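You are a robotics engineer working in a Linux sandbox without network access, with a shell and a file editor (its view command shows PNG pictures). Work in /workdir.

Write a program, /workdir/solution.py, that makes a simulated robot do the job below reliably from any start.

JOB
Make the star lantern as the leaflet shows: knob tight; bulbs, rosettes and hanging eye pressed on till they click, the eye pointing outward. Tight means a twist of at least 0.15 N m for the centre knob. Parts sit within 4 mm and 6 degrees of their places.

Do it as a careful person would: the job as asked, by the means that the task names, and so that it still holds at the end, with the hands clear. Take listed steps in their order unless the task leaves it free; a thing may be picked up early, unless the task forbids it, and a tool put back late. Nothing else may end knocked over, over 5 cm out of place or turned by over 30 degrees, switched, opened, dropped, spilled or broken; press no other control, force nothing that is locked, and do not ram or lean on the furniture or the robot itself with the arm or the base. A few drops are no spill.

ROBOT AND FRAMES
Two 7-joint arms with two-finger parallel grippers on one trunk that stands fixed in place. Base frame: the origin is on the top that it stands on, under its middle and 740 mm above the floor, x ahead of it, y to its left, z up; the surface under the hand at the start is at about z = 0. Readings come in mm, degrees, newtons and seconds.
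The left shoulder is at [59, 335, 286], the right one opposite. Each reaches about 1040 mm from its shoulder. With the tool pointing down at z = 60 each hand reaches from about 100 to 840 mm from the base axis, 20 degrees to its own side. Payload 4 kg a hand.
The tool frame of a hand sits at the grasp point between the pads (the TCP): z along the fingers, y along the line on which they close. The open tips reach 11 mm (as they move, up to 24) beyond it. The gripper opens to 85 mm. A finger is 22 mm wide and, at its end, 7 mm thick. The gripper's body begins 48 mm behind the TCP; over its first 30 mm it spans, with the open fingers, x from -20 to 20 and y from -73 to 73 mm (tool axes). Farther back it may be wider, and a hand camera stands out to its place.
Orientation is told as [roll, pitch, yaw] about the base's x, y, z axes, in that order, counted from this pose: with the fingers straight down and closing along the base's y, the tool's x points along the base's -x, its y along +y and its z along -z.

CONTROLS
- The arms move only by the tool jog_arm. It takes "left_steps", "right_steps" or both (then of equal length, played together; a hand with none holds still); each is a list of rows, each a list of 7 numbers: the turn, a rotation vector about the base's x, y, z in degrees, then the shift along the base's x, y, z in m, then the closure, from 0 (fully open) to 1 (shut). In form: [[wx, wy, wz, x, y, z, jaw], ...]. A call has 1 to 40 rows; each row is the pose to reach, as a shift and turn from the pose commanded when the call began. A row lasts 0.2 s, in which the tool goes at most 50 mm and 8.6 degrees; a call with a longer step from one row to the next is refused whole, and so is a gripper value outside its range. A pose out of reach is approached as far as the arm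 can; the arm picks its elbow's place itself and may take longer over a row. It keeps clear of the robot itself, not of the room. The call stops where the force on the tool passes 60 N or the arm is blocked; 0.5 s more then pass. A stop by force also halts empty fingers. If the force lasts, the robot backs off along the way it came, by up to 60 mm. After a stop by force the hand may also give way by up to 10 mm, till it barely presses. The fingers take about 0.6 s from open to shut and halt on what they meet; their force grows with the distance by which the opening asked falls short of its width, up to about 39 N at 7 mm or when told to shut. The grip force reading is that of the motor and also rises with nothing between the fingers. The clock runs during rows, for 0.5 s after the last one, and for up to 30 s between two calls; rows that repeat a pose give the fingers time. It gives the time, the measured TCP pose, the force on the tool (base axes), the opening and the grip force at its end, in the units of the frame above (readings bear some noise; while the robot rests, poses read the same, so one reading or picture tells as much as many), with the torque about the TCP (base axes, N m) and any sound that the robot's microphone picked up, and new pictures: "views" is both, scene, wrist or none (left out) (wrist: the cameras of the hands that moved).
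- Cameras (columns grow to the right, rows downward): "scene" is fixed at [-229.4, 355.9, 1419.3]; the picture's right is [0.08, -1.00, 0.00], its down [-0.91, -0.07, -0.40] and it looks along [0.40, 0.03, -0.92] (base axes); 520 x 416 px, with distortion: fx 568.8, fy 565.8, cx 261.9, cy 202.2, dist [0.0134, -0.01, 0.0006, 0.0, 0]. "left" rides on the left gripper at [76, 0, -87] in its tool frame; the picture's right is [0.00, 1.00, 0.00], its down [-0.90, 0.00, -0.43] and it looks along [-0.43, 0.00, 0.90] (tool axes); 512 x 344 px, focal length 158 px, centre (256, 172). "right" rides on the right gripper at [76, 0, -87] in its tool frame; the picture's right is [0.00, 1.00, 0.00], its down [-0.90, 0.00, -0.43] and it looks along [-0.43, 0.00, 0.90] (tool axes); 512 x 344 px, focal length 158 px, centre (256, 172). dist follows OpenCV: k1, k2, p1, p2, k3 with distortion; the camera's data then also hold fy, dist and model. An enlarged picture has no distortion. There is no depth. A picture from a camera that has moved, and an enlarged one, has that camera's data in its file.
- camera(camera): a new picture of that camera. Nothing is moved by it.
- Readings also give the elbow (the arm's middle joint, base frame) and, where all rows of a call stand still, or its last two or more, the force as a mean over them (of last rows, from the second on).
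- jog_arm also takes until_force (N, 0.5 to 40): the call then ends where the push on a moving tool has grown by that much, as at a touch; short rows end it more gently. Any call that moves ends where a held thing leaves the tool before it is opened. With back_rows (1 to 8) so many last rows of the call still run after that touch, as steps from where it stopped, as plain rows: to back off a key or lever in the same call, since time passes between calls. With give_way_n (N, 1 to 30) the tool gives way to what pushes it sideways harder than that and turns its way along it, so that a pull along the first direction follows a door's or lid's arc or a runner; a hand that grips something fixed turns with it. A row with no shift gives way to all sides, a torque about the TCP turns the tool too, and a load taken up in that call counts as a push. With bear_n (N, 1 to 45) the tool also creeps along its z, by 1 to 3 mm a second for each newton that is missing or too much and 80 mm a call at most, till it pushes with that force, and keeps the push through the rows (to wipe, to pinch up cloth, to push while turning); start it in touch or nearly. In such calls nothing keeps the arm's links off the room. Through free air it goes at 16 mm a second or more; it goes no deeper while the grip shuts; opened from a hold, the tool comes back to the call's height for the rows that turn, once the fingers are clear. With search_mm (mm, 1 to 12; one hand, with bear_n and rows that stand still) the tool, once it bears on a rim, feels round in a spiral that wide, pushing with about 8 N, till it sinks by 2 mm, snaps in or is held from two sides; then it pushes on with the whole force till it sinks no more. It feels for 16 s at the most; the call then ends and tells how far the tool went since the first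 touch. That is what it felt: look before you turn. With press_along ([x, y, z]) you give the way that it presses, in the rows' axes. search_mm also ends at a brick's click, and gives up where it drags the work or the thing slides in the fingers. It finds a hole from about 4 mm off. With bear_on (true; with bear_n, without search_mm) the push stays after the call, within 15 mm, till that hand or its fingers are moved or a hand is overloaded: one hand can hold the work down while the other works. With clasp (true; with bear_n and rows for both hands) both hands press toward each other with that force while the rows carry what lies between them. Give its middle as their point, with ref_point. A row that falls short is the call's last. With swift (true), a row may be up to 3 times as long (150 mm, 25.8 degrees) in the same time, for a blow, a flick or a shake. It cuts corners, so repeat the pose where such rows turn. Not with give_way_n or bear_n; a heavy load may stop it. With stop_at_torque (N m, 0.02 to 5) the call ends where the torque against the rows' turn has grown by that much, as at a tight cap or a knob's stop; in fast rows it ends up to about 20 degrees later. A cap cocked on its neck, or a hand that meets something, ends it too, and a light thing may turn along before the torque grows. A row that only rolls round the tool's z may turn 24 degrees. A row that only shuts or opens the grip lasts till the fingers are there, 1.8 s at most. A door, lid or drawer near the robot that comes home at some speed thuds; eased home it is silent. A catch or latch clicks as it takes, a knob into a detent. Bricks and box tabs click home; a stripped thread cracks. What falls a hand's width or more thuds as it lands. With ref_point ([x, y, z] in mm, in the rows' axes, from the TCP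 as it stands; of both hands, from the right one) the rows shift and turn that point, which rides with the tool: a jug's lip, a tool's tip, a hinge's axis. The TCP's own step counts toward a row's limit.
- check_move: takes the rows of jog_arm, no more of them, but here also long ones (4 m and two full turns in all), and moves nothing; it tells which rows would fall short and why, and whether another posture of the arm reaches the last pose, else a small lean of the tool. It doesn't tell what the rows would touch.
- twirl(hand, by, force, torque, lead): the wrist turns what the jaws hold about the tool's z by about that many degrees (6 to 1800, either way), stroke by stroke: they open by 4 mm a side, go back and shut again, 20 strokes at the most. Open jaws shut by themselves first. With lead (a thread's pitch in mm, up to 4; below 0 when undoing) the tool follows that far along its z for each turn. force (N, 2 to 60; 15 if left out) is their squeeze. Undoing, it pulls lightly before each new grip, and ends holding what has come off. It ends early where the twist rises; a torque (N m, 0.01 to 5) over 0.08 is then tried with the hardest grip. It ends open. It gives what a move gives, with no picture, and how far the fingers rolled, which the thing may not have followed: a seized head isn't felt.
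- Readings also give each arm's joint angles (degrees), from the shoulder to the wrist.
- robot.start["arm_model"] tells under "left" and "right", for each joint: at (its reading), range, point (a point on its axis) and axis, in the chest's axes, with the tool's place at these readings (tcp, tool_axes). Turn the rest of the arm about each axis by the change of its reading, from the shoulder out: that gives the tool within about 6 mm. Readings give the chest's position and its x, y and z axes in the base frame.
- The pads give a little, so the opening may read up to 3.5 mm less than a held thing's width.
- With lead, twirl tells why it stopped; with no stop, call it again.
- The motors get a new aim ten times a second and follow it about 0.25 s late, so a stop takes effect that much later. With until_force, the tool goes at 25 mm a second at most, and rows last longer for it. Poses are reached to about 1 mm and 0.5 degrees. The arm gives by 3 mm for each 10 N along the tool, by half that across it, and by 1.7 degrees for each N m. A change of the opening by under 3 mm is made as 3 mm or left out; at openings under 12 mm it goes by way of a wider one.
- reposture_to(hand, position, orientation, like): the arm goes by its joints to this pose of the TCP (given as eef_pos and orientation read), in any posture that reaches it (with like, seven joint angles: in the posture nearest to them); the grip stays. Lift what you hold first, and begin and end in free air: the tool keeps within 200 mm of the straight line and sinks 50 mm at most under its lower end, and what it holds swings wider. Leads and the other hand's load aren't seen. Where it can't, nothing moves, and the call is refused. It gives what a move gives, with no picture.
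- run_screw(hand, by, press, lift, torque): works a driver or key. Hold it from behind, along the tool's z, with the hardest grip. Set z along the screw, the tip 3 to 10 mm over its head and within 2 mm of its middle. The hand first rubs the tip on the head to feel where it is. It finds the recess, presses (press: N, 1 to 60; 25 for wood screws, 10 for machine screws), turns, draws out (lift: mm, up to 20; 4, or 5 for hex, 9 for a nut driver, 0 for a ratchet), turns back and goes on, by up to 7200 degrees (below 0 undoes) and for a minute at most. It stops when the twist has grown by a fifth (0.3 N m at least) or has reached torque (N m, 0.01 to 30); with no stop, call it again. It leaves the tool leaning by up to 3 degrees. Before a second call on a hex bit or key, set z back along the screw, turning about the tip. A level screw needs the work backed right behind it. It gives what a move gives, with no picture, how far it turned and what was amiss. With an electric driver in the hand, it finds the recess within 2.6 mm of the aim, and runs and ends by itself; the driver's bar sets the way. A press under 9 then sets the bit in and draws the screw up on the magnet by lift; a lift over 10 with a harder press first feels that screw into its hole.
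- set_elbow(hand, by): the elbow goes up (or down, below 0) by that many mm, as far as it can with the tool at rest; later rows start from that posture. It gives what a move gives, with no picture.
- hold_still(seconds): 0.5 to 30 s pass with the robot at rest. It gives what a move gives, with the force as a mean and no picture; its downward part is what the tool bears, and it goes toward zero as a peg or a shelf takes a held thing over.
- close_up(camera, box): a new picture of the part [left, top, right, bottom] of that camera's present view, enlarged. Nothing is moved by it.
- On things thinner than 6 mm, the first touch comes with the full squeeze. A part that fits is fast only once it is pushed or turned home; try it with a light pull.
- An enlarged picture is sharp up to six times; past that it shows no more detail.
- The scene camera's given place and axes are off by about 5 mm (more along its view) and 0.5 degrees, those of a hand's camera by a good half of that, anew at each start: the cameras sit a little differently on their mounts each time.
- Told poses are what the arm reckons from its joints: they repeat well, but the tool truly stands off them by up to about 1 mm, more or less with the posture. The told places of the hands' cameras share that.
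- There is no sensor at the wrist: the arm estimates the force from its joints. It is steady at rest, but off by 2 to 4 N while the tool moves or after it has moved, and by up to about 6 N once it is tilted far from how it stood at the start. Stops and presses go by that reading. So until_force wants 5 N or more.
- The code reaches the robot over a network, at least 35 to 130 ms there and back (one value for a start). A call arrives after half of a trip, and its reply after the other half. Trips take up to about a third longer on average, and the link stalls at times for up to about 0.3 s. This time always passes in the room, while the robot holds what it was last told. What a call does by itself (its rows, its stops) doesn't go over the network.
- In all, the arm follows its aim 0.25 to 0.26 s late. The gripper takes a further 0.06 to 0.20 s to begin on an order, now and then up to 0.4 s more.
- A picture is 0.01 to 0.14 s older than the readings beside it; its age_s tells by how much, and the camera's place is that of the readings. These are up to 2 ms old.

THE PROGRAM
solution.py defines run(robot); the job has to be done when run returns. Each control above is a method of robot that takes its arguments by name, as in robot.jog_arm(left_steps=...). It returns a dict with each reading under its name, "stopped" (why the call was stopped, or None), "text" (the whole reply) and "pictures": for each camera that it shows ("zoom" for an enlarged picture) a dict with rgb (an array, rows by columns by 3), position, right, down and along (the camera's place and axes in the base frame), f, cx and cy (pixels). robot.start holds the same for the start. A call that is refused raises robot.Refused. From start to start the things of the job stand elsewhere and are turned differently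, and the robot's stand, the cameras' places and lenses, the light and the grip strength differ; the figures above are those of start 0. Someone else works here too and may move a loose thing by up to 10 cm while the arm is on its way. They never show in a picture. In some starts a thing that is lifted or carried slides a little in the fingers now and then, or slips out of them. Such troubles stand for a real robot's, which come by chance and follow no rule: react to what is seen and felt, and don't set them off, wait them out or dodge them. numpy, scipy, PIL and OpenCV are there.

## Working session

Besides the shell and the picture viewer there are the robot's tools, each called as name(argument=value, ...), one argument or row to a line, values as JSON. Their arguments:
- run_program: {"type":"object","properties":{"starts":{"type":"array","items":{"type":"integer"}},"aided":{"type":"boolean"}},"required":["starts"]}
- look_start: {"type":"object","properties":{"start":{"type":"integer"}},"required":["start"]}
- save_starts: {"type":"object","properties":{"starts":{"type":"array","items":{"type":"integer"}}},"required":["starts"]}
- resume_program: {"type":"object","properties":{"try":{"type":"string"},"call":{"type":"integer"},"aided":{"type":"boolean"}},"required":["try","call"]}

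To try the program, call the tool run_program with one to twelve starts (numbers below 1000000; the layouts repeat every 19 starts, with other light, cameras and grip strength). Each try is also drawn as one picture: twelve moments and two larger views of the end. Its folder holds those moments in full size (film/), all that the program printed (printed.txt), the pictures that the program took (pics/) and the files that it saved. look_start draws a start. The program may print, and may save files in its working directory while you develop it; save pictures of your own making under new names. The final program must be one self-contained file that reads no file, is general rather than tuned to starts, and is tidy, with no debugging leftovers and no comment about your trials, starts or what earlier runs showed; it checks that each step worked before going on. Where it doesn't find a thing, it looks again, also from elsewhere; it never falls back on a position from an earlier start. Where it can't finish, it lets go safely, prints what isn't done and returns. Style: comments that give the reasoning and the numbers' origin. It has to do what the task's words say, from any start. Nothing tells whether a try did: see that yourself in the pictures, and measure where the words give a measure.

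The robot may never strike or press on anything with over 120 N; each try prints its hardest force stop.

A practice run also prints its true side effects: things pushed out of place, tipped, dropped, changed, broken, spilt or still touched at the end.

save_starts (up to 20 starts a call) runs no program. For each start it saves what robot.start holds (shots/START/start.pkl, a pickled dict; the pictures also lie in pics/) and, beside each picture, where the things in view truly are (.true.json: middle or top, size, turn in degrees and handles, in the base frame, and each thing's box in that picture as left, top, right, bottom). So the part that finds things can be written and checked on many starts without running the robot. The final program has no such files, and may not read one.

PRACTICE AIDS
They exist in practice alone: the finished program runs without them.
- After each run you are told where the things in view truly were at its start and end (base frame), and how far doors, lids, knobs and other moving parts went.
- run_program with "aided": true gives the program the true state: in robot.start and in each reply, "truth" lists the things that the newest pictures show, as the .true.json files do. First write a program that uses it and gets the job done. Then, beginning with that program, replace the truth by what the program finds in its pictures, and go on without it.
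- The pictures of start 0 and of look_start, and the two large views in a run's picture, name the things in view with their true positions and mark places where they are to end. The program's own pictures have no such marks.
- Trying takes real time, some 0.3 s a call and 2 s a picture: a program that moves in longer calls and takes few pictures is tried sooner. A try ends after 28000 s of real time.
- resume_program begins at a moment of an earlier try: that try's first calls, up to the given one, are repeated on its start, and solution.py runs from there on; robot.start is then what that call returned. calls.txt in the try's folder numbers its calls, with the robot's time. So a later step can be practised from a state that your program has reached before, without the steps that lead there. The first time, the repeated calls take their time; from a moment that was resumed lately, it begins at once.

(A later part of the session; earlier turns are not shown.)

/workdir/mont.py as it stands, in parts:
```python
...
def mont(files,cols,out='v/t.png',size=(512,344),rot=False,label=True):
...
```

```bash
cd /workdir && grep -A70 -m1 '== 1 red' runs/017_start1/log.txt | cut -c1-200; echo; grep -B8 -A14 -m1 'SETBACK' runs/017_start9/log.txt | cut -c1-200;  grep -B8 -A10 -m1 'SETBACK' runs/017_start3/log.txt | cut -c1-200
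```

```text
== 1 red point c127 t281 frame [392.5 -40.9] -0.1
   p0132 locate [376.2 347.6] 0.83 [372.7 349.4]
   p0132 measure_lying 1.00 [ 0.3  0.1  0.   0.  -0.  -6.2] 
   plan 0.30 left direct | lean 20 str 0.00 intr 0.00 | lean 20 str 0.03 intr 0.00
   c138 t300 repos {}  F [0.2, -1.8, 0.3] Mz 0.11 w 85.1 0.0  ['like [ -4.  37.   0. 111.  -2.  52.  -3.] got [-13.  16. -11.  87.   1.  97.  -7.]']
   p0140 measure_lying 0.92 [ 0.9 -0.3  0.  -0.  -0.  -0.3] 
   p0145 measure_load 0.97 [ 1.   0.4  0.  -0.  -0.7  0.3]  true [ 0.8 -0.5  0.4]
   c147 t312 repos {} [29.6 -1.2 59.3] F [-0.6, -0.3, 0.6] Mz 0.16 w 0.0 19.7 stopped (left hand): the held thing left the tool; the commanded pose is now the measured one 
   SETBACK c147 it slipped out of the fingers
== 1 red point c147 t312 frame [392.5 -40.9] -0.1
   p0152 locate [425.   65.5] 0.77 [425.1  77.2]
   p0152 measure_lying 0.42 [ 0.1  5.1  0.  -0.   0.   1.6] 
   p0158 locate [425.   65.5] 0.75 [423.6  75.9]
   p0158 measure_lying 0.48 [-2.5  0.5  0.   0.   0.   1.7] 
   p0164 locate [663.2 275.8] 0.82 [661.3 274. ]
   p0164 measure_lying 1.00 [-0.6 -0.3  0.  -0.   0.   7. ] 
   plan 0.16 left direct | lean 0 str 0.06 intr 0.00 | lean 0 str 0.07 intr 0.00
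   p0167 measure_lying 1.00 [-0.3  0.1  0.  -0.   0.   0.2] 
   p0172 measure_load 0.96 [-0.6  0.2 -0.  -0.  -0.6 -0.3]  true [-0.4  0.1  0.2]
   p0176 fit_frame 0.91 [ 2.  -0.3  0.5  0.1 -0.  -0. ]  true [-0.7  1.  -0.4]
   p0177 measure_load 0.00 [-0. -0. -0.  0.  0.  0.]  true [ 0.3  1.  -0.4]
   c179 t361 jog_a {'until_force': 6} [-0.3 -0.9 24.1] F [-0.9, -1.1, 2.0] Mz 0.1 w 12.1 25.1 row 4 (left hand): touch 
   c180 t378 jog_a {'bear_n': 7, 'search_mm': 4} [ 1.  -0.3 21.4] F [1.1, -0.1, 7.2] Mz 0.17 w 12.1 24.6  ['the left tool went since the first touch: [0.1, 1.4, -2.5]']
   c181 t382 jog_a {'bear_n': 7, 'search_mm': 4} [ 1.2  2.  12.5] F [0.6, -0.3, 1.4] Mz 0.1 w 12.1 25.3 row 2 (left hand): it sank and bears again, or is held from two sides; the commanded pose is now
   p0185 fit_frame 0.87 [-0.   0.   0.2  0.   0.  -0.2]  true [0.4 0.1 0.1]
   p0186 measure_load 0.56 [ 0.8  0.5  0.  -0.   0.1  0.2]  true [0.4 0.1 0.1]
   c188 t389 jog_a {'until_force': 6} [0.  0.1 8.5] F [0.9, -2.2, 2.4] Mz 0.26 w 12.1 25.1 row 9 (left hand): touch 
   c189 t406 jog_a {'bear_n': 7, 'search_mm': 4} [5.3 7.2 8.2] F [-7.8, -5.4, 8.8] Mz 0.16 w 12.1 24.6  ['the left tool went since the first touch: [-3.4, 6.8, -0.2]']
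   c190 t422 jog_a {'bear_n': 7, 'search_mm': 4} [ 2.4 12.5  7.9] F [4.7, 0.1, 5.0] Mz 0.23 w 12.1 24.9  ['the left tool went since the first touch: [-5.1, -1.6, -0.2]']
   p0194 fit_frame 0.84 [-11.2   6.6   0.4   0.   -0.    2. ]  true [-1.2 -0.   1.4]
   p0195 measure_load 0.79 [ 0.2 -0.1 -0.   0.  -0.  -0.3]  true [-1.2 -0.   1.4]
   c197 t430 jog_a {'until_force': 6} [-0.3 -0.2  7.7] F [0.9, -1.4, 1.6] Mz 0.13 w 12.1 24.9 row 10 (left hand): touch 
   c198 t447 jog_a {'bear_n': 7, 'search_mm': 4} [5.5 3.6 7.3] F [-4.7, -6.3, 8.2] Mz 0.12 w 12.1 24.9  ['the left tool went since the first touch: [-0.4, 6.6, -0.4]']
   c199 t464 jog_a {'bear_n': 7, 'search_mm': 4} [ 8.7 10.2  6.8] F [-3.0, 0.6, 10.0] Mz -0.09 w 12.1 24.4  ['the left tool went since the first touch: [-4.6, 4.5, -0.3]']
   SETBACK c199 it wouldn't go on
END 1 c199 t464 frame [383.3 -34.5] 1.6 cpu 16

   calib 6 0.99 [0.43, 3.06, 0.01, -1.89, 0.44, -3.32, 0.12, -0.17, 0.03]
   calib 6 0.99 [0.29, -1.15, 0.02, 3.36, 1.47, 0.03, 0.1, -0.07, 0.06]
== 0 yellow point c98 t228 frame [394.6 -40.5] 0.1
   p0107 locate [278.  193.1] 0.97 [273.8 197.7]
   p0107 measure_lying 1.00 [ 0.   0.5  0.  -0.  -0.   0.2] 
   plan 0.92 right direct | lean 35 str 0.09 intr 0.23 | lean 35 str 0.06 intr 0.00
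   p0111 measure_lying 0.82 [-0.6  0.4  0.  -0.  -0.   0.2] 
   c115 t266 jog_a {}  F [-0.8, 1.7, -1.7] Mz -0.1 w 0.0 22.8 row 4 (right hand): the held thing left the tool; the commanded pose is now the measured one 
   SETBACK c115 it slipped out of the fingers
== 0 yellow point c115 t266 frame [394.6 -40.5] 0.1
   p0121 locate [273.4 198.2] 0.97 [267.3 199.5]
   p0121 measure_lying 0.99 [ 0.4 -1.   0.  -0.  -0.  -0.1] 
   plan 0.10 right direct | lean 0 str 0.06 intr 0.00 | lean 0 str 0.02 intr 0.00
   p0125 measure_lying 1.00 [-0.7  0.5  0.  -0.  -0.   0.1] 
   p0130 measure_load 0.98 [-0.3  0.1 -0.1 -0.  -1.3  0.2]  true [ 1.9 -1.2  0.4]
   p0135 fit_frame 0.98 [-1.7  1.2  0.7 -0.  -0.1 -0.1]  true [-1.4 -0.4 -0.2]
   p0136 measure_load 0.98 [-0.9 -0.2 -0.   0.  -0.2 -1.5]  true [-1.4 -0.4 -0.2]
   c138 t307 jog_a {'until_force': 6} [ 0.7 -0.5  0.5] F [1.7, -1.0, 2.4] Mz 0.14 w 12.0 31.3 row 14 (right hand): touch's li 
   p0141 fit_frame 0.93 [ 0.   0.6  0.4 -0.  -0.1  0.1] 
   p0142 check_seated 0.98 [ 0.1  0.  -0.  -0.   0.  -1.1] 
== 1 red point c142 t310 frame [392.9 -38.7] 0.2
   p0150 locate [601.6 224.6] 0.94 [597.9 226.5]
   p0150 measure_lying 1.00 [ 0.7  0.9  0.   0.   0.  -1.7] 
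   p0293 check_seated 0.34 [-0.1  0.2  0.7  0.1 -0.3  0.1] 
== 6 bulb c293 t551 frame [394.1 460.1] 0.2
   p0298 locate [569.5  73.5] 0.91 [568.6  89.4]
   p0298 measure_lying 0.98 [-0.2 -0.   0.  -0.   0.   0.1] 
   plan 0.95 left direct | lean 35 str 0.09 intr 0.00 | lean 55 str 0.01 intr 0.11
   p0302 measure_lying 0.94 [-0.3  0.2  0.  -0.   0.  -0.7] 
   p0307 measure_load 0.91 [ 0.3  0.  -0.1  0.  -0.2 -1.7]  true [0.1 0.5 0.3]
   c310 t582 repos {} [52.8 21.4 62.1] F [3.2, -2.0, 1.6] Mz -0.44 w 0.0 31.7 stopped (left hand): the held thing left the tool; the commanded pose is now the measured one ['heard: thud, thud']
   SETBACK c310 it slipped out of the fingers
== 6 bulb c310 t582 frame [394.1 460.1] 0.2
   p0315 locate [432.5 462.6] -0.50 [417.9 482.7]
   p0316 locate [335.3 355.5] 0.34 [334.9 353.4]
   p0322 locate [432.5 462.6] -0.54 [453.4 465.7]
   p0323 locate [333.9 356.3] 0.63 [334.  355.1]
   p0323 measure_lying 0.76 [ 0.7 -0.1 -0.  -0.  -0.  -4.4] 
   plan 4.72 right RELAY2 [217.5 315.7] | lean 20 str 0.01 intr 0.38 | lean 20 str 0.06 intr 0.00
   p0331 measure_lying 0.69 [ 0.5  1.1  0.  -0.  -0.   2.1] 
   p0336 measure_load 0.50 [ 0.4 -0.7 -0.  -0.   0.  -0.5]  true [-0.3 -0.2 -0.2]
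   c341 t643 jog_a {'until_force': 6}  F [-1.3, -1.9, 4.8] Mz 0.23 w 35.8 39.5  
```

```bash
cd /workdir && ./p <<'E'
ims=[]
for run,n in [('017_start1',151),('017_start1',152),('017_start1',158),('017_start1',176),('017_start3',315),('017_start3',323)]:
    v,p=pv(run,n); ims+= [raw(v)]
mont(ims,3,size=(512,344))
E
grep -h -o 'measure_load.*true.*' runs/017_start*/log.txt | awk '{print}' | python3 -c "
import sys,re,numpy as np
for l in sys.stdin:
    a,b=[np.array(x.split(),float) for x in re.findall(r'\[([^]]*)\]',l)]
    if np.linalg.norm(b)>2.6 or np.linalg.norm(a[:3])>2.2 or np.abs(a[3:]).max()>4: print(l.strip())
"
```

```text
measure_load 1.00 [-1.7 -0.2 -0.1  0.  -0.8 -0.1]  true [-0.5  3.1  0.9]
measure_load 0.74 [ 0.5 -0.  -0.  -0.  -0.  -0.2]  true [-0.5 -0.2  2.6]
measure_load 0.54 [-0.3  1.3 -0.  -0.1 -0.1  0.5]  true [-1.   2.6 -0.7]
measure_load 0.78 [ 1.3 -1.7 -0.1  0.3  1.  -5.9]  true [1.3 0.4 1.3]
measure_load 0.82 [ 1.1 -2.8  0.2  0.2 -2.3 -2.5]  true [-0.   0.2 -0.3]
measure_load 0.91 [ 0.4  1.3 -0.  -0.1  0.1  0.8]  true [5.8 0.3 0.5]
measure_load 1.00 [-0.1  0.6 -0.  -0.  -0.  -0.7]  true [-3.1 -5.   1.5]
measure_load 0.12 [ 0.6  0.4  0.  -0.   0.   0.1]  true [-0.1 -2.5  6.2]
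measure_load 0.38 [ 0.6  0.2  0.  -0.   0.1  1.1]  true [ 1.8  2.  -1.1]
measure_load 0.52 [-2.5  0.5  0.  -0.1 -0.4  1.9]  true [ 1.7 -1.2  2.8]
measure_load 0.73 [ 1.6 -0.5  0.   0.  -1.  -0.3]  true [ 0.2 -0.5  3.1]
measure_load 0.97 [ 0.7 -0.4 -0.1  0.  -0.  -0.4]  true [1.7 2.3 0. ]
measure_load 0.55 [-1.1  0.6 -0.1 -0.  -0.2  0.3]  true [-1.1  3.6 -0.8]
measure_load 0.65 [-0.8 -0.3 -0.   0.  -0.2 -0.3]  true [-2.8 -1.   0.2]
measure_load 0.75 [ 1.9 -1.1  0.1  0.   0.4  0.3]  true [-0.4  0.9  2.7]
measure_load 0.00 [-1.1 -0.2 -0.1  0.  -0.6  0.5]  true [ 1.1  2.5 -0.7]
measure_load 0.90 [ 0.2 -0.7  0.   0.   0.1 -0.5]  true [ 0.  -3.   0.4]
measure_load 0.38 [-0.5 -0.4  0.   0.   0.2 -2. ]  true [-2.7 -2.3  0.6]
measure_load 0.18 [-0.1  0.  -0.  -0.  -0.   0.1]  true [2.7 2.1 0.3]
measure_load 0.16 [-0.1  0.  -0.  -0.  -0.  -0.1]  true [2.9 2.5 0.2]
measure_load 0.17 [-0.1 -0.1 -0.   0.  -0.  -0.4]  true [2.8 1.8 0.5]
measure_load 1.00 [-0.7 -0.4 -0.   0.  -0.1 -0.8]  true [-2.4 -1.2  0.1]
measure_load 0.38 [ 0.8 -1.4  0.   0.1 -0.1 -2. ]  true [ 2.  -2.3 -0.5]
measure_load 0.81 [-2.5  0.4  0.1  0.  -1.6 -1.6]  true [ 1.3 -0.1  2.7]
measure_load 0.85 [-2.4  0.3 -0.1  0.  -0.5 -0.2]  true [-0.1 -0.4  0.7]
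```

View /workdir/v/t.png

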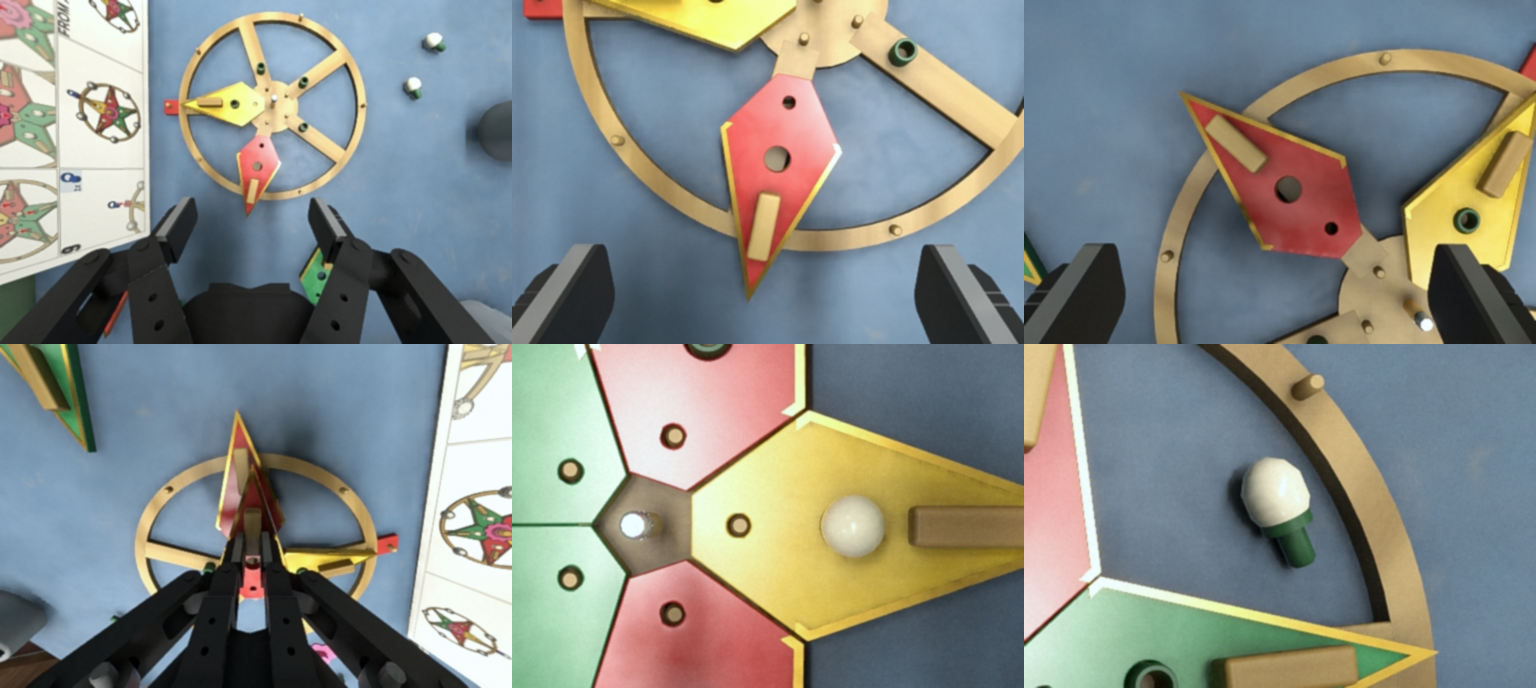

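```bash
cd /workdir && for k in 5 12 0 3 7; do echo "--- $k"; grep -A40 -m1 '== 11 knob' runs/017_start$k/log.txt | grep -B100 -m1 -E 'SETBACK|== 12' | grep -E 'twirl|bear_n|until' | sed -e 's/; the commanded pose.*//' -e "s/'//g" | cut -c1-260; done
```

```text
--- 5
--- 12
--- 0
   c537 t928 jog_a {until_force: 6} [0.3 0.  7.3] F [0.6, 0.1, -0.1] Mz 0.16 w 26.9 38.7 row 10 (left hand): touch 
   c538 t991 twirl {by: 1800, lead: 1.0, torque: 0.15} [-0.6  1.9  4.9] F [-0.5, -0.3, -1.6] Mz 0.04 w 40.3 0.0  [fingers rolled: 940.0, strokes: 6]
   c539 t1022 twirl {by: 360, lead: 1.0, torque: 0.15} [-1.4  1.7  3.4] F [0.3, 2.2, -0.1] Mz 0.07 w 40.1 0.0  [fingers rolled: 360.0, strokes: 3]
   c540 t1054 twirl {by: 360, lead: 1.0, torque: 0.15} [-2.   2.8  2.2] F [1.5, 0.5, -0.5] Mz 0.09 w 39.1 0.1  [fingers rolled: 360.0, strokes: 3]
   c541 t1085 twirl {by: 360, lead: 1.0, torque: 0.15} [-2.3  2.8  1.5] F [1.7, 1.3, -0.6] Mz 0.12 w 38.4 0.1  [fingers rolled: 360.0, strokes: 3]
   c542 t1111 twirl {by: 360, lead: 1.0, torque: 0.15} [-3.2  3.9  2.1] F [0.8, 1.6, 0.0] Mz 0.12 w 37.9 0.1 the twist at the wrist rose to the torque asked for [fingers rolled: 120.0, strokes: 3]
   c544 t1113 jog_a {bear_n: 12} [-3.2  4.   2.1] F [-2.4, 1.5, 16.0] Mz 0.05 w 26.4 38.5  
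   c545 t1119 jog_a {bear_n: 12, stop_at_torque: 0.25} [-2.2  4.1  0.3] F [-0.1, 1.2, 1.3] Mz 0.1 w 25.7 39.1 row 19 (left hand): the torque grew by the amount asked
   c546 t1122 jog_a {bear_n: 12, stop_at_torque: 0.25} [-2.1  4.   0.1] F [0.2, 2.6, -1.0] Mz 0.15 w 25.7 38.3 row 5 (left hand): the torque grew by the amount asked
--- 3
   c527 t973 jog_a {until_force: 6}  F [1.5, -3.9, 2.2] Mz -0.04 w 26.9 39.8 row 6 (left hand): touch 
   c551 t1009 jog_a {until_force: 6} [0.5 0.1 9.2] F [1.0, -4.8, 2.8] Mz -0.17 w 25.6 39.8 row 8 (left hand): touch 
   c552 t1071 twirl {by: 1800, lead: 1.0, torque: 0.15} [1.3 0.3 6.1] F [0.7, -3.6, 1.8] Mz -0.17 w 38.4 0.1  [fingers rolled: 940.0, strokes: 6]
   c553 t1103 twirl {by: 360, lead: 1.0, torque: 0.15} [1.  0.2 5.5] F [2.1, -4.7, 1.9] Mz -0.17 w 38.4 0.0  [fingers rolled: 360.0, strokes: 3]
   c554 t1134 twirl {by: 360, lead: 1.0, torque: 0.15} [0.7 1.4 4.7] F [1.3, -2.6, 1.7] Mz -0.22 w 38.4 0.1  [fingers rolled: 360.0, strokes: 3]
   c555 t1166 twirl {by: 360, lead: 1.0, torque: 0.15} [0.2 1.3 4.2] F [-0.2, -3.3, 0.6] Mz -0.17 w 38.4 0.1  [fingers rolled: 360.0, strokes: 3]
   c556 t1198 twirl {by: 360, lead: 1.0, torque: 0.15} [-0.4  2.2  2.9] F [1.6, -3.6, 1.3] Mz -0.15 w 38.4 0.1  [fingers rolled: 360.0, strokes: 3]
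   c557 t1219 twirl {by: 360, lead: 1.0, torque: 0.15} [-0.5  2.2  2.5] F [-0.1, -3.2, 1.2] Mz -0.21 w 38.4 0.1 the twist at the wrist rose to the torque asked for [fingers rolled: 1.0, strokes: 2]
   c559 t1221 jog_a {bear_n: 12} [-0.4  2.3  2.6] F [-2.4, -4.1, 13.0] Mz -0.22 w 25.9 39.8  
   c560 t1224 jog_a {bear_n: 12, stop_at_torque: 0.25} [-0.5  2.3  2.4] F [1.5, -4.8, 0.3] Mz -0.25 w 25.9 40.0 row 5 (left hand): the torque grew by the amount asked
   c561 t1225 jog_a {bear_n: 12, stop_at_torque: 0.25} [-0.7  2.4  2.7] F [0.7, -5.3, 2.5] Mz -0.23 w 25.9 39.6 row 3 (left hand): the torque grew by the amount asked
--- 7
   c611 t1115 jog_a {until_force: 6} [0.5 0.1 7.1] F [1.3, -1.5, 0.1] Mz -0.09 w 26.3 28.2 row 10 (right hand): touchs li 
   c612 t1178 twirl {by: 1800, lead: 1.0, torque: 0.15} [ 1.2 -0.9  4.8] F [0.9, -0.2, 0.8] Mz -0.18 w 39.6 0.0  [fingers rolled: 940.0, strokes: 6]
   c613 t1210 twirl {by: 360, lead: 1.0, torque: 0.15} [ 0.7 -0.4  4.3] F [1.1, -0.2, 0.4] Mz -0.05 w 38.5 0.0  [fingers rolled: 360.0, strokes: 3]
   c614 t1242 twirl {by: 360, lead: 1.0, torque: 0.15} [ 0.6 -0.3  2.9] F [1.1, 0.1, -0.1] Mz -0.09 w 38.5 0.0  [fingers rolled: 360.0, strokes: 3]
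   c615 t1273 twirl {by: 360, lead: 1.0, torque: 0.15} [-0.1  0.4  2.8] F [1.9, -0.2, 0.8] Mz -0.12 w 38.5 0.1  [fingers rolled: 360.0, strokes: 3]
   c616 t1300 twirl {by: 360, lead: 1.0, torque: 0.15} [0.7 1.2 2.3] F [-1.2, -1.8, 0.2] Mz -0.19 w 38.5 0.0 the twist at the wrist rose to the torque asked for [fingers rolled: 157.0, strokes: 3]
   c618 t1302 jog_a {bear_n: 12} [1.  1.2 1.8] F [-4.1, -4.1, 14.1] Mz -0.11 w 25.6 27.8  
   c619 t1305 jog_a {bear_n: 12, stop_at_torque: 0.25} [1.1 0.8 1.2] F [-0.4, 0.5, -0.2] Mz 0.04 w 25.6 28.1 row 8 (right hand): the torque grew by the amount asked
   c620 t1308 jog_a {bear_n: 12, stop_at_torque: 0.25} [ 1.3  1.  -0.2] F [2.5, 0.4, 0.7] Mz 0.03 w 25.6 27.1 row 6 (right hand): the torque grew by the amount asked
```

```bash
cd /workdir && for k in 5 12 2 4 6 9 14; do echo "--- $k"; awk '/== 11 knob/{f=1} f&&/== 12|in sight/{exit} f' runs/017_start$k/log.txt | grep -E 'twirl|bear_n|until|SETB|check_s' | sed -e 's/; the commanded pose.*//' -e "s/'//g" -e 's/the twist at the wrist rose to the torque asked for/TWIST/' -e 's/(.* hand): the torque grew by the amount asked/TQ/' -e 's/, lead: 1.0, torque: 0.15//' -e 's/jog_a//' -e 's/fingers rolled: //' -e 's/bear_n: 12, stop_at_torque: 0.25/T/'| cut -c1-150 | head -32; done
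```

```text
--- 5
   c551 t1006  {until_force: 6} [-0.   0.2  7. ] F [-1.2, 0.6, 0.5] Mz 0.07 w 26.8 28.6 row 10 (right hand): touchs li 
   c552 t1069 twirl {by: 1800} [ 0.3 -0.7  5.4] F [-1.0, 0.4, 0.6] Mz 0.01 w 40.8 0.0  [940.0, strokes: 6]
   c553 t1101 twirl {by: 360} [-0.1 -0.5  5.2] F [-2.0, 0.7, 0.8] Mz 0.05 w 40.8 0.1  [360.0, strokes: 3]
   c554 t1132 twirl {by: 360} [ 0.  -0.1  5.2] F [-0.4, 1.5, 0.8] Mz -0.03 w 40.8 0.0  [360.0, strokes: 3]
   c555 t1164 twirl {by: 360} [-0.4  0.2  5. ] F [-1.8, 1.2, 0.3] Mz -0.02 w 40.8 0.1  [360.0, strokes: 3]
   c556 t1190 twirl {by: 360} [0.5 0.4 8.5] F [-0.9, 1.3, 0.7] Mz -0.12 w 40.4 0.1 TWIST [144.0, strokes: 3]
   c558 t1192  {bear_n: 12} [0.6 0.4 8.5] F [-3.8, -1.3, 14.1] Mz -0.07 w 23.7 29.0  
   c559 t1193  {T} [0.6 0.3 8.5] F [-1.9, 1.3, 2.5] Mz -0.04 w 23.7 29.3 row 3 TQ
   c560 t1197  {T} [0.7 0.4 8.8] F [-3.0, -1.7, 13.3] Mz 0.06 w 23.1 29.0  
   c561 t1218 twirl {by: 360} [ 0.3  0.5 15.9] F [-1.7, 1.5, 0.2] Mz -0.06 w 0.0 23.2 the grip shut on nothing [8.0, strokes: 2]
   c563 t1219  {bear_n: 12} [ 0.2  0.6 15.8] F [-5.3, -1.6, 15.3] Mz 0.0 w 0.0 19.1  
   c564 t1225  {T} [ 0.7 -1.2 16. ] F [-1.3, -0.8, 11.6] Mz 0.12 w 0.0 18.6  
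   c565 t1227 twirl {by: 360} [ 0.  -0.3 15.9] F [-1.2, 1.2, -0.6] Mz 0.01 w 0.0 23.2 the jaws are shut, and hold nothing [0.0, strokes: 0]
   c567 t1229  {bear_n: 12} [ 0.1 -0.2 15.8] F [-4.7, -0.7, 15.3] Mz 0.02 w 0.0 18.7  
   c568 t1232  {T} [ 0.5  0.6 16.2] F [-2.3, -0.2, 0.3] Mz 0.1 w 0.0 23.5 row 7 TQ
   c569 t1232  {T} [ 0.6  0.6 16.2] F [-2.3, 0.0, 0.1] Mz 0.09 w 0.0 23.7  [right hand out of reach, approached as far as the arm can: row 1 (row 1: j
   c570 t1233 twirl {by: 360} [ 0.7  0.7 16.2] F [-2.2, 0.1, 0.1] Mz 0.1 w 0.0 23.4 the jaws are shut, and hold nothing [0.0, strokes: 0]
   c572 t1235  {bear_n: 12} [ 0.7  0.7 16.2] F [-2.1, 0.2, 0.1] Mz 0.11 w 0.0 23.7  [right hand out of reach, approached as far as the arm can: row 1 
   c573 t1236  {T} [ 0.7  0.7 16.2] F [-2.2, 0.2, 0.1] Mz 0.1 w 0.0 23.0  [right hand out of reach, approached as far as the arm can: row 1 (row 1: jo
   c574 t1237 twirl {by: 360} [ 0.7  0.7 16.2] F [-2.2, 0.2, 0.1] Mz 0.11 w 0.0 23.6 the jaws are shut, and hold nothing [0.0, strokes: 0]
   c576 t1238  {bear_n: 12} [ 0.7  0.7 16.2] F [-2.1, 0.2, 0.0] Mz 0.1 w 0.0 23.3  [right hand out of reach, approached as far as the arm can: row 1 (
   c577 t1239  {T} [ 0.7  0.7 16.2] F [-2.1, 0.2, 0.1] Mz 0.1 w 0.0 23.3  [right hand out of reach, approached as far as the arm can: row 1 (row 1: jo
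   c578 t1240 twirl {by: 360} [ 0.7  0.7 16.2] F [-2.2, 0.3, 0.0] Mz 0.09 w 0.0 23.3 the jaws are shut, and hold nothing [0.0, strokes: 0]
   c580 t1241  {bear_n: 12} [ 0.7  0.7 16.2] F [-2.2, 0.2, 0.1] Mz 0.1 w 0.0 23.5  [right hand out of reach, approached as far as the arm can: row 1 (
   c581 t1242  {T} [ 0.7  0.7 16.2] F [-2.1, 0.1, 0.1] Mz 0.11 w 0.0 23.4  [right hand out of reach, approached as far as the arm can: row 1 (row 1: j
   c582 t1243 twirl {by: 360} [ 0.7  0.7 16.2] F [-2.2, 0.3, 0.1] Mz 0.1 w 0.0 23.5 the jaws are shut, and hold nothing [0.0, strokes: 0]
   c584 t1245  {bear_n: 12} [ 0.7  0.7 16.2] F [-2.2, 0.1, 0.1] Mz 0.1 w 0.0 23.5  [right hand out of reach, approached as far as the arm can: row 1 (
   c585 t1245  {T} [ 0.7  0.7 16.2] F [-2.1, 0.2, 0.1] Mz 0.1 w 0.0 23.2  [right hand out of reach, approached as far as the arm can: row 1 (row 1: jo
   c586 t1246 twirl {by: 360} [ 0.7  0.7 16.2] F [-2.1, 0.3, 0.1] Mz 0.11 w 0.0 23.8 the jaws are shut, and hold nothing [0.0, strokes: 0]
   c588 t1248  {bear_n: 12} [ 0.7  0.7 16.2] F [-2.2, 0.2, 0.2] Mz 0.1 w 0.0 23.6  [right hand out of reach, approached as far as the arm can: row 1 (
   c589 t1249  {T} [ 0.7  0.7 16.2] F [-2.2, 0.3, 0.2] Mz 0.1 w 0.0 23.3  [right hand out of reach, approached as far as the arm can: row 1 (row 1: jo
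   c590 t1250 twirl {by: 360} [ 0.7  0.7 16.2] F [-2.1, 0.1, 0.1] Mz 0.1 w 0.0 23.2 the jaws are shut, and hold nothing [0.0, strokes: 0]
--- 12
   c611 t1116  {until_force: 6} [0.  0.1 7.4] F [1.3, -1.0, 1.0] Mz -0.08 w 25.5 28.6 row 10 (left hand): touch 
   c612 t1178 twirl {by: 1800} [ 0.6 -0.9  9.5] F [1.0, 0.6, 1.6] Mz -0.15 w 38.3 0.1  [930.0, strokes: 6]
   c613 t1210 twirl {by: 360} [-0.6  0.5  9.3] F [1.5, -0.5, 1.0] Mz 0.01 w 38.3 0.0  [360.0, strokes: 3]
   c614 t1241 twirl {by: 360} [ 1.   0.4 19.7] F [2.0, 0.1, 0.6] Mz -0.05 w 0.0 23.2 the grip shut on nothing [180.0, strokes: 2]
   c616 t1243  {bear_n: 12} [ 1.1  0.4 19.6] F [-0.3, 3.0, 11.6] Mz -0.05 w 0.0 23.5  
   c617 t1249  {T} [ 0.6 -0.4 19.5] F [-1.3, 2.2, 9.3] Mz 0.09 w 0.0 23.6  
   c618 t1251 twirl {by: 360} [-0.6 -0.1 19.7] F [1.5, -1.1, 0.1] Mz 0.12 w 0.0 23.4 the jaws are shut, and hold nothing [0.0, strokes: 0]
   c620 t1253  {bear_n: 12} [-0.5  0.  19.6] F [-1.3, 2.1, 13.1] Mz 0.13 w 0.0 24.2  
   c621 t1259  {T} [-1.   0.7 19.7] F [-1.4, 3.8, 13.1] Mz -0.08 w 0.0 18.9  
   c622 t1261 twirl {by: 360} [-2.8  0.5 19.5] F [1.7, -0.6, 1.1] Mz -0.15 w 0.0 23.4 the jaws are shut, and hold nothing [0.0, strokes: 0]
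   c624 t1263  {bear_n: 12} [-2.5  0.6 19.4] F [-0.6, 2.5, 12.5] Mz -0.15 w 0.0 18.6  
   c625 t1270  {T} [-1.6  1.9 19.6] F [2.0, -0.4, 1.2] Mz -0.09 w 0.0 23.1 row 23 TQ
   c626 t1272  {T} [-0.9  2.1 19.6] F [0.8, 0.9, 11.3] Mz -0.22 w 0.0 23.3  
   c627 t1275 twirl {by: 360} [-2.   2.9 19.8] F [1.0, -0.7, 0.1] Mz -0.16 w 0.0 23.7 the jaws are shut, and hold nothing [0.0, strokes: 0]
   c629 t1276  {bear_n: 12} [-1.8  2.8 19.7] F [-1.3, 3.0, 13.8] Mz -0.16 w 0.0 23.1  
   c630 t1283  {T} [-1.1  3.8 19.7] F [0.7, 0.6, 0.7] Mz 0.05 w 0.0 23.8 row 18 TQ
   c631 t1285  {T} [-0.3  4.7 20.1] F [1.6, 0.1, 9.7] Mz 0.05 w 0.0 23.3  
   c632 t1287 twirl {by: 360} [-1.3  4.7 20.3] F [0.7, -1.0, 1.2] Mz 0.14 w 0.0 23.8 the jaws are shut, and hold nothing [0.0, strokes: 0]
   c634 t1289  {bear_n: 12} [-1.2  4.8 20.1] F [-2.0, 2.7, 13.1] Mz 0.04 w 0.0 23.6  
   c635 t1290  {T} [ 0.1  4.2 20.1] F [1.0, -0.2, 11.4] Mz -0.06 w 0.0 23.7  [left hand out of reach, approached as far as the arm can: row 2 (row 2: 
   c636 t1292 twirl {by: 360} [-1.4  5.5 20.2] F [0.9, -1.2, 0.8] Mz 0.05 w 0.0 24.0 the jaws are shut, and hold nothing [0.0, strokes: 0]
   c638 t1295  {bear_n: 12} [-0.5  5.3 19.8] F [-0.4, 0.0, 14.4] Mz -0.01 w 0.0 23.9  
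   c639 t1296  {T} [-0.6  5.3 19.8] F [-0.6, 1.0, 14.5] Mz -0.01 w 0.0 23.5  [left hand out of reach, approached as far as the arm can: row 1 (row 1: 
   c640 t1298 twirl {by: 360} [-1.8  5.5 19.9] F [1.5, -0.5, 0.3] Mz 0.02 w 0.0 23.4 the jaws are shut, and hold nothing [0.0, strokes: 0]
   c642 t1300  {bear_n: 12} [-2.3  5.9 19.8] F [-0.1, 0.5, 10.4] Mz 0.08 w 0.0 23.4  
   c643 t1301  {T} [-2.3  5.8 19.8] F [0.1, -1.7, 11.5] Mz 0.03 w 0.0 23.7  [left hand out of reach, approached as far as the arm can: row 1 (row 1: j
   c644 t1303 twirl {by: 360} [-2.8  5.9 19.9] F [1.1, -0.5, -0.1] Mz 0.01 w 0.0 23.7 the jaws are shut, and hold nothing [0.0, strokes: 0]
   c646 t1305  {bear_n: 12} [-2.8  5.9 19.8] F [-1.5, 3.1, 14.5] Mz 0.01 w 0.0 23.4  
   c647 t1306  {T} [-2.9  5.8 20.1] F [-0.6, 1.0, 14.3] Mz -0.01 w 0.0 23.1  [left hand out of reach, approached as far as the arm can: row 1 (row 1: 
   c648 t1308 twirl {by: 360} [-4.1  6.2 20. ] F [1.2, -0.3, -0.4] Mz -0.03 w 0.0 23.7 the jaws are shut, and hold nothing [0.0, strokes: 0]
   c650 t1310  {bear_n: 12} [-4.   6.1 19.9] F [-2.0, 3.5, 14.9] Mz -0.02 w 0.0 18.8  
   c651 t1310  {T} [-4.   6.2 19.9] F [-1.8, 3.2, 14.4] Mz -0.06 w 0.0 18.6  [left hand out of reach, approached as far as the arm can: row 1 (row 1: 
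--- 2
   c948 t1756  {until_force: 8}  F [0.6, 0.5, 3.6] Mz 0.21 w 35.7 0.1  [stops so far: 1]
   c955 t1768  {until_force: 6}  F [-0.8, 1.6, 2.7] Mz 0.17 w 26.7 29.0 row 6 (left hand): touch [stops so far: 1]
   c971 t1798  {until_force: 8}  F [1.8, -0.6, 2.4] Mz 0.01 w 36.5 0.0  [stops so far: 1]
   c981 t1808  {until_force: 6} [0.2 0.1 7.3] F [1.7, 0.1, 3.3] Mz -0.05 w 25.5 29.3 row 10 (right hand): touchs li [stops so far: 1]
   c982 t1872 twirl {by: 1800} [-1.5  5.3  5.4] F [3.2, 1.0, -0.1] Mz 0.06 w 38.3 0.1  [stops so far: 1, 950.0, strokes: 6]
   c983 t1903 twirl {by: 360} [-2.8  5.5  4.3] F [1.7, 0.0, 2.0] Mz 0.0 w 38.3 0.0  [stops so far: 1, 360.0, strokes: 3]
   c984 t1935 twirl {by: 360} [-3.1  6.4  3.3] F [2.4, -0.9, 0.9] Mz -0.03 w 38.3 0.0  [stops so far: 1, 360.0, strokes: 3]
   c985 t1967 twirl {by: 360} [-3.5  6.9  1.9] F [1.2, -0.2, 0.7] Mz -0.01 w 38.3 0.0  [stops so far: 1, 360.0, strokes: 3]
   c986 t1993 twirl {by: 360} [-3.   6.5  1.8] F [1.8, 0.7, 1.1] Mz -0.01 w 38.3 0.1 TWIST [stops so far: 1, 157.0, strokes: 3]
   c988 t1996  {bear_n: 12} [-3.   6.5  1.8] F [0.0, -0.8, 11.5] Mz 0.01 w 25.5 28.8  [stops so far: 1]
   c989 t2000  {T} [-2.7  6.4  1.1] F [1.7, 1.2, 2.2] Mz 0.02 w 25.5 29.3 row 10 TQ
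   c990 t2003  {T} [-2.5  6.3  0.8] F [0.9, -0.4, 2.9] Mz 0.06 w 25.5 28.6 row 6 TQ
   p0994 check_seated 0.06 [ 0.2  0.   0.4 -0.   0.1  0. ] 
--- 4
   c565 t1077  {until_force: 6} [-0.5  0.1  6.8] F [-1.4, 0.1, 1.5] Mz -0.01 w 25.6 33.9 row 10 (right hand): touchs li 
   c566 t1140 twirl {by: 1800} [ 1.1 -1.8  4.8] F [0.5, 0.1, 0.8] Mz -0.08 w 38.4 0.0  [940.0, strokes: 6]
   c567 t1171 twirl {by: 360} [ 0.6 -1.3  3.9] F [0.3, -0.3, 1.6] Mz 0.0 w 38.4 0.1  [360.0, strokes: 3]
   c568 t1203 twirl {by: 360} [ 0.7 -1.5  3.8] F [-0.6, -0.7, 0.9] Mz -0.04 w 38.4 0.1  [360.0, strokes: 3]
   c569 t1235 twirl {by: 360} [ 0.6 -1.7  3.6] F [-1.4, -0.6, 1.6] Mz 0.1 w 38.4 0.0  [360.0, strokes: 3]
   c570 t1262 twirl {by: 360} [ 0.5 -0.2  3.7] F [-0.6, -0.2, 0.9] Mz 0.01 w 38.4 0.1 TWIST [157.0, strokes: 3]
   c572 t1264  {bear_n: 12} [ 0.5 -0.2  3.8] F [-2.9, -2.2, 11.4] Mz 0.03 w 26.0 34.1  
   c573 t1266  {T} [ 0.6 -0.4  3.5] F [-0.5, -0.3, 2.3] Mz 0.02 w 26.0 34.0 row 6 TQ
   c574 t1270  {T} [ 0.8 -0.7  3.3] F [-2.8, -3.2, 13.2] Mz 0.24 w 26.0 33.8  
   c575 t1281 twirl {by: 360} [ 0.3 -0.6  3.2] F [-0.4, -0.3, 1.4] Mz -0.05 w 38.4 0.2 TWIST [0.0, strokes: 2]
   c577 t1283  {bear_n: 12} [ 0.3 -0.6  3.2] F [-2.7, -2.2, 12.5] Mz -0.04 w 26.0 34.3  
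   c578 t1284  {T} [ 0.4 -0.7  2.7] F [-1.5, -0.3, 2.1] Mz -0.17 w 26.0 33.4 row 3 TQ
   c579 t1285  {T} [ 0.4 -0.6  2.6] F [-0.6, -1.1, 3.0] Mz -0.13 w 26.0 33.8 row 3 TQ
   p0583 check_seated 0.39 [ 0.2 -0.2 -0.4 -0.1  0.3  0.1] 
--- 6
   c825 t1565  {until_force: 6} [0.2 0.  7.2] F [-1.0, 0.6, 0.1] Mz 0.09 w 26.8 38.5 row 10 (right hand): touchs li 
   c826 t1628 twirl {by: 1800} [-2.1 -1.1  3.5] F [0.5, 1.0, -0.4] Mz 0.03 w 40.9 0.1  [930.0, strokes: 6]
   c827 t1660 twirl {by: 360} [-2.  -1.3  3. ] F [-0.2, -0.1, -0.8] Mz 0.09 w 40.9 0.1  [360.0, strokes: 3]
   c828 t1691 twirl {by: 360} [-1.8 -1.7  2.6] F [-0.3, 0.8, -0.3] Mz 0.15 w 40.9 0.1  [360.0, strokes: 3]
   c829 t1723 twirl {by: 360} [-2.6 -2.   1.9] F [-0.3, 0.6, -0.6] Mz 0.07 w 40.9 0.1  [360.0, strokes: 3]
   c830 t1757 twirl {by: 360} [-0.9 -4.   1.2] F [-0.5, 1.7, -0.8] Mz 0.17 w 40.3 0.1 TWIST [150.0, strokes: 4]
   c832 t1759  {bear_n: 12} [-0.9 -4.1  1.2] F [-3.3, -0.6, 14.2] Mz 0.16 w 25.6 38.0  
   c833 t1760  {T} [-1. -4.  1.] F [-2.0, 0.6, -0.7] Mz -0.01 w 25.6 38.1 row 3 TQ
   c834 t1761  {T} [-1.2 -4.1  0.7] F [-1.6, 0.5, 1.3] Mz 0.1 w 25.6 37.8 row 3 TQ
   p0838 check_seated 0.43 [-0.   0.1 -0.7  0.1 -0.   0.1] 
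--- 9
   c619 t1061  {until_force: 6} [-0.4  0.2  7. ] F [-0.4, -0.1, 0.3] Mz 0.18 w 25.6 30.7 row 10 (right hand): touchs li 
   c620 t1124 twirl {by: 1800} [-0.5 -1.1  4.3] F [1.2, -0.5, -0.5] Mz 0.08 w 38.4 0.0  [940.0, strokes: 6]
   c621 t1155 twirl {by: 360} [-0.9 -1.   3.7] F [1.3, 0.8, -0.4] Mz 0.08 w 38.4 0.1  [360.0, strokes: 3]
   c622 t1187 twirl {by: 360} [-0.9 -1.3  3. ] F [0.7, 1.1, -1.4] Mz -0.05 w 38.4 0.0  [360.0, strokes: 3]
   c623 t1219 twirl {by: 360} [-0.8 -1.3  1.6] F [-0.2, 2.2, -1.0] Mz -0.02 w 38.4 0.1  [360.0, strokes: 3]
   c624 t1245 twirl {by: 360} [ 1.1 -0.5  1.3] F [0.5, 1.2, 0.2] Mz -0.01 w 38.4 0.0 TWIST [157.0, strokes: 3]
   c626 t1247  {bear_n: 12} [ 1.2 -0.5  1.3] F [-2.4, -1.4, 13.3] Mz 0.01 w 25.6 30.6  
   c627 t1249  {T} [ 1.1 -0.7  0.3] F [1.2, 0.7, -0.3] Mz 0.03 w 25.6 30.8 row 4 TQ
   c628 t1252  {T} [ 1.4 -0.9 -1. ] F [-3.5, -2.8, 12.3] Mz 0.26 w 25.6 30.8  
   c629 t1264 twirl {by: 360} [ 0.7 -1.  -1. ] F [-0.4, 0.3, -0.6] Mz 0.02 w 38.4 0.0 TWIST [2.0, strokes: 2]
   c631 t1266  {bear_n: 12} [ 0.7 -1.  -1.2] F [-3.9, -2.6, 14.4] Mz -0.02 w 25.6 30.4  
   c632 t1267  {T} [ 0.9 -1.  -1.9] F [-0.2, 1.1, 0.2] Mz -0.07 w 25.6 31.0 row 4 TQ
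   c633 t1268  {T} [ 0.8 -1.1 -2. ] F [0.7, -0.2, -1.1] Mz -0.05 w 25.6 30.8 row 2 TQ
   p0637 check_seated 0.39 [ 0.1 -0.2 -0.6  0.1  0.3  0.1] 
--- 14
   c827 t1568  {until_force: 8}  F [0.5, 0.1, 1.6] Mz -0.03 w 36.4 0.0  [stops so far: 1, the hardest at 72 N]
   c837 t1580  {until_force: 6} [ 0.8 -0.2  9.6] F [-0.8, 0.1, 1.6] Mz 0.06 w 25.9 31.9 row 9 (left hand): touch [stops so far: 1, the hardest at 72 N
   c838 t1643 twirl {by: 1800} [-0.1 -0.6  7.3] F [-0.3, 0.3, -0.3] Mz 0.22 w 39.2 0.0  [stops so far: 1, the hardest at 72 N, 920.0, strokes: 6]
   c839 t1675 twirl {by: 360} [-0.  -0.9  6.3] F [0.5, -0.3, -0.5] Mz -0.02 w 38.5 0.1  [stops so far: 1, the hardest at 72 N, 360.0, strokes: 3]
   c840 t1706 twirl {by: 360} [-0.3 -0.9  4.9] F [1.4, 0.1, -1.3] Mz 0.12 w 38.5 0.1  [stops so far: 1, the hardest at 72 N, 360.0, strokes: 3]
   c841 t1738 twirl {by: 360} [-0.5 -0.   4.1] F [-1.1, -1.0, 0.1] Mz 0.18 w 38.5 0.1  [stops so far: 1, the hardest at 72 N, 360.0, strokes: 3]
   c842 t1765 twirl {by: 360} [-0.3 -0.   3.6] F [0.0, 0.0, -0.6] Mz 0.04 w 38.5 0.0 TWIST [stops so far: 1, the hardest at 72 N, 158.0, strokes: 3]
   c844 t1767  {bear_n: 12} [-0.3 -0.   3.6] F [-2.4, 4.7, 15.1] Mz 0.01 w 25.5 31.7  [stops so far: 1, the hardest at 72 N]
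   c845 t1769  {T} [-0.3 -0.   3.3] F [0.2, 0.6, 1.1] Mz 0.04 w 25.5 31.8 row 5 TQ
   c846 t1772  {T} [-0.6 -0.   3.1] F [-2.8, 4.4, 11.9] Mz 0.24 w 25.5 31.5  [stops so far: 1, the hardest at 72 N]
   c847 t1792 twirl {by: 360} [-1.7  2.1  2.9] F [-1.1, -0.6, -0.4] Mz 0.19 w 38.5 0.0 TWIST [stops so far: 1, the hardest at 72 N, 1.0, strokes: 2]
   c849 t1794  {bear_n: 12} [-1.6  2.1  2.9] F [-3.7, 3.3, 13.2] Mz 0.17 w 25.5 31.7  [stops so far: 1, the hardest at 72 N]
   c850 t1795  {T} [-1.5  2.1  2.7] F [0.9, 0.3, -1.3] Mz -0.07 w 25.5 32.1 row 3 TQ
   c851 t1796  {T} [-1.3  2.1  2.5] F [-0.5, -1.5, -0.5] Mz -0.04 w 25.5 31.5 row 3 TQ
   p0855 check_seated 0.38 [ 0.   0.3 -0.6 -0.1 -0.1 -0.2] 
```

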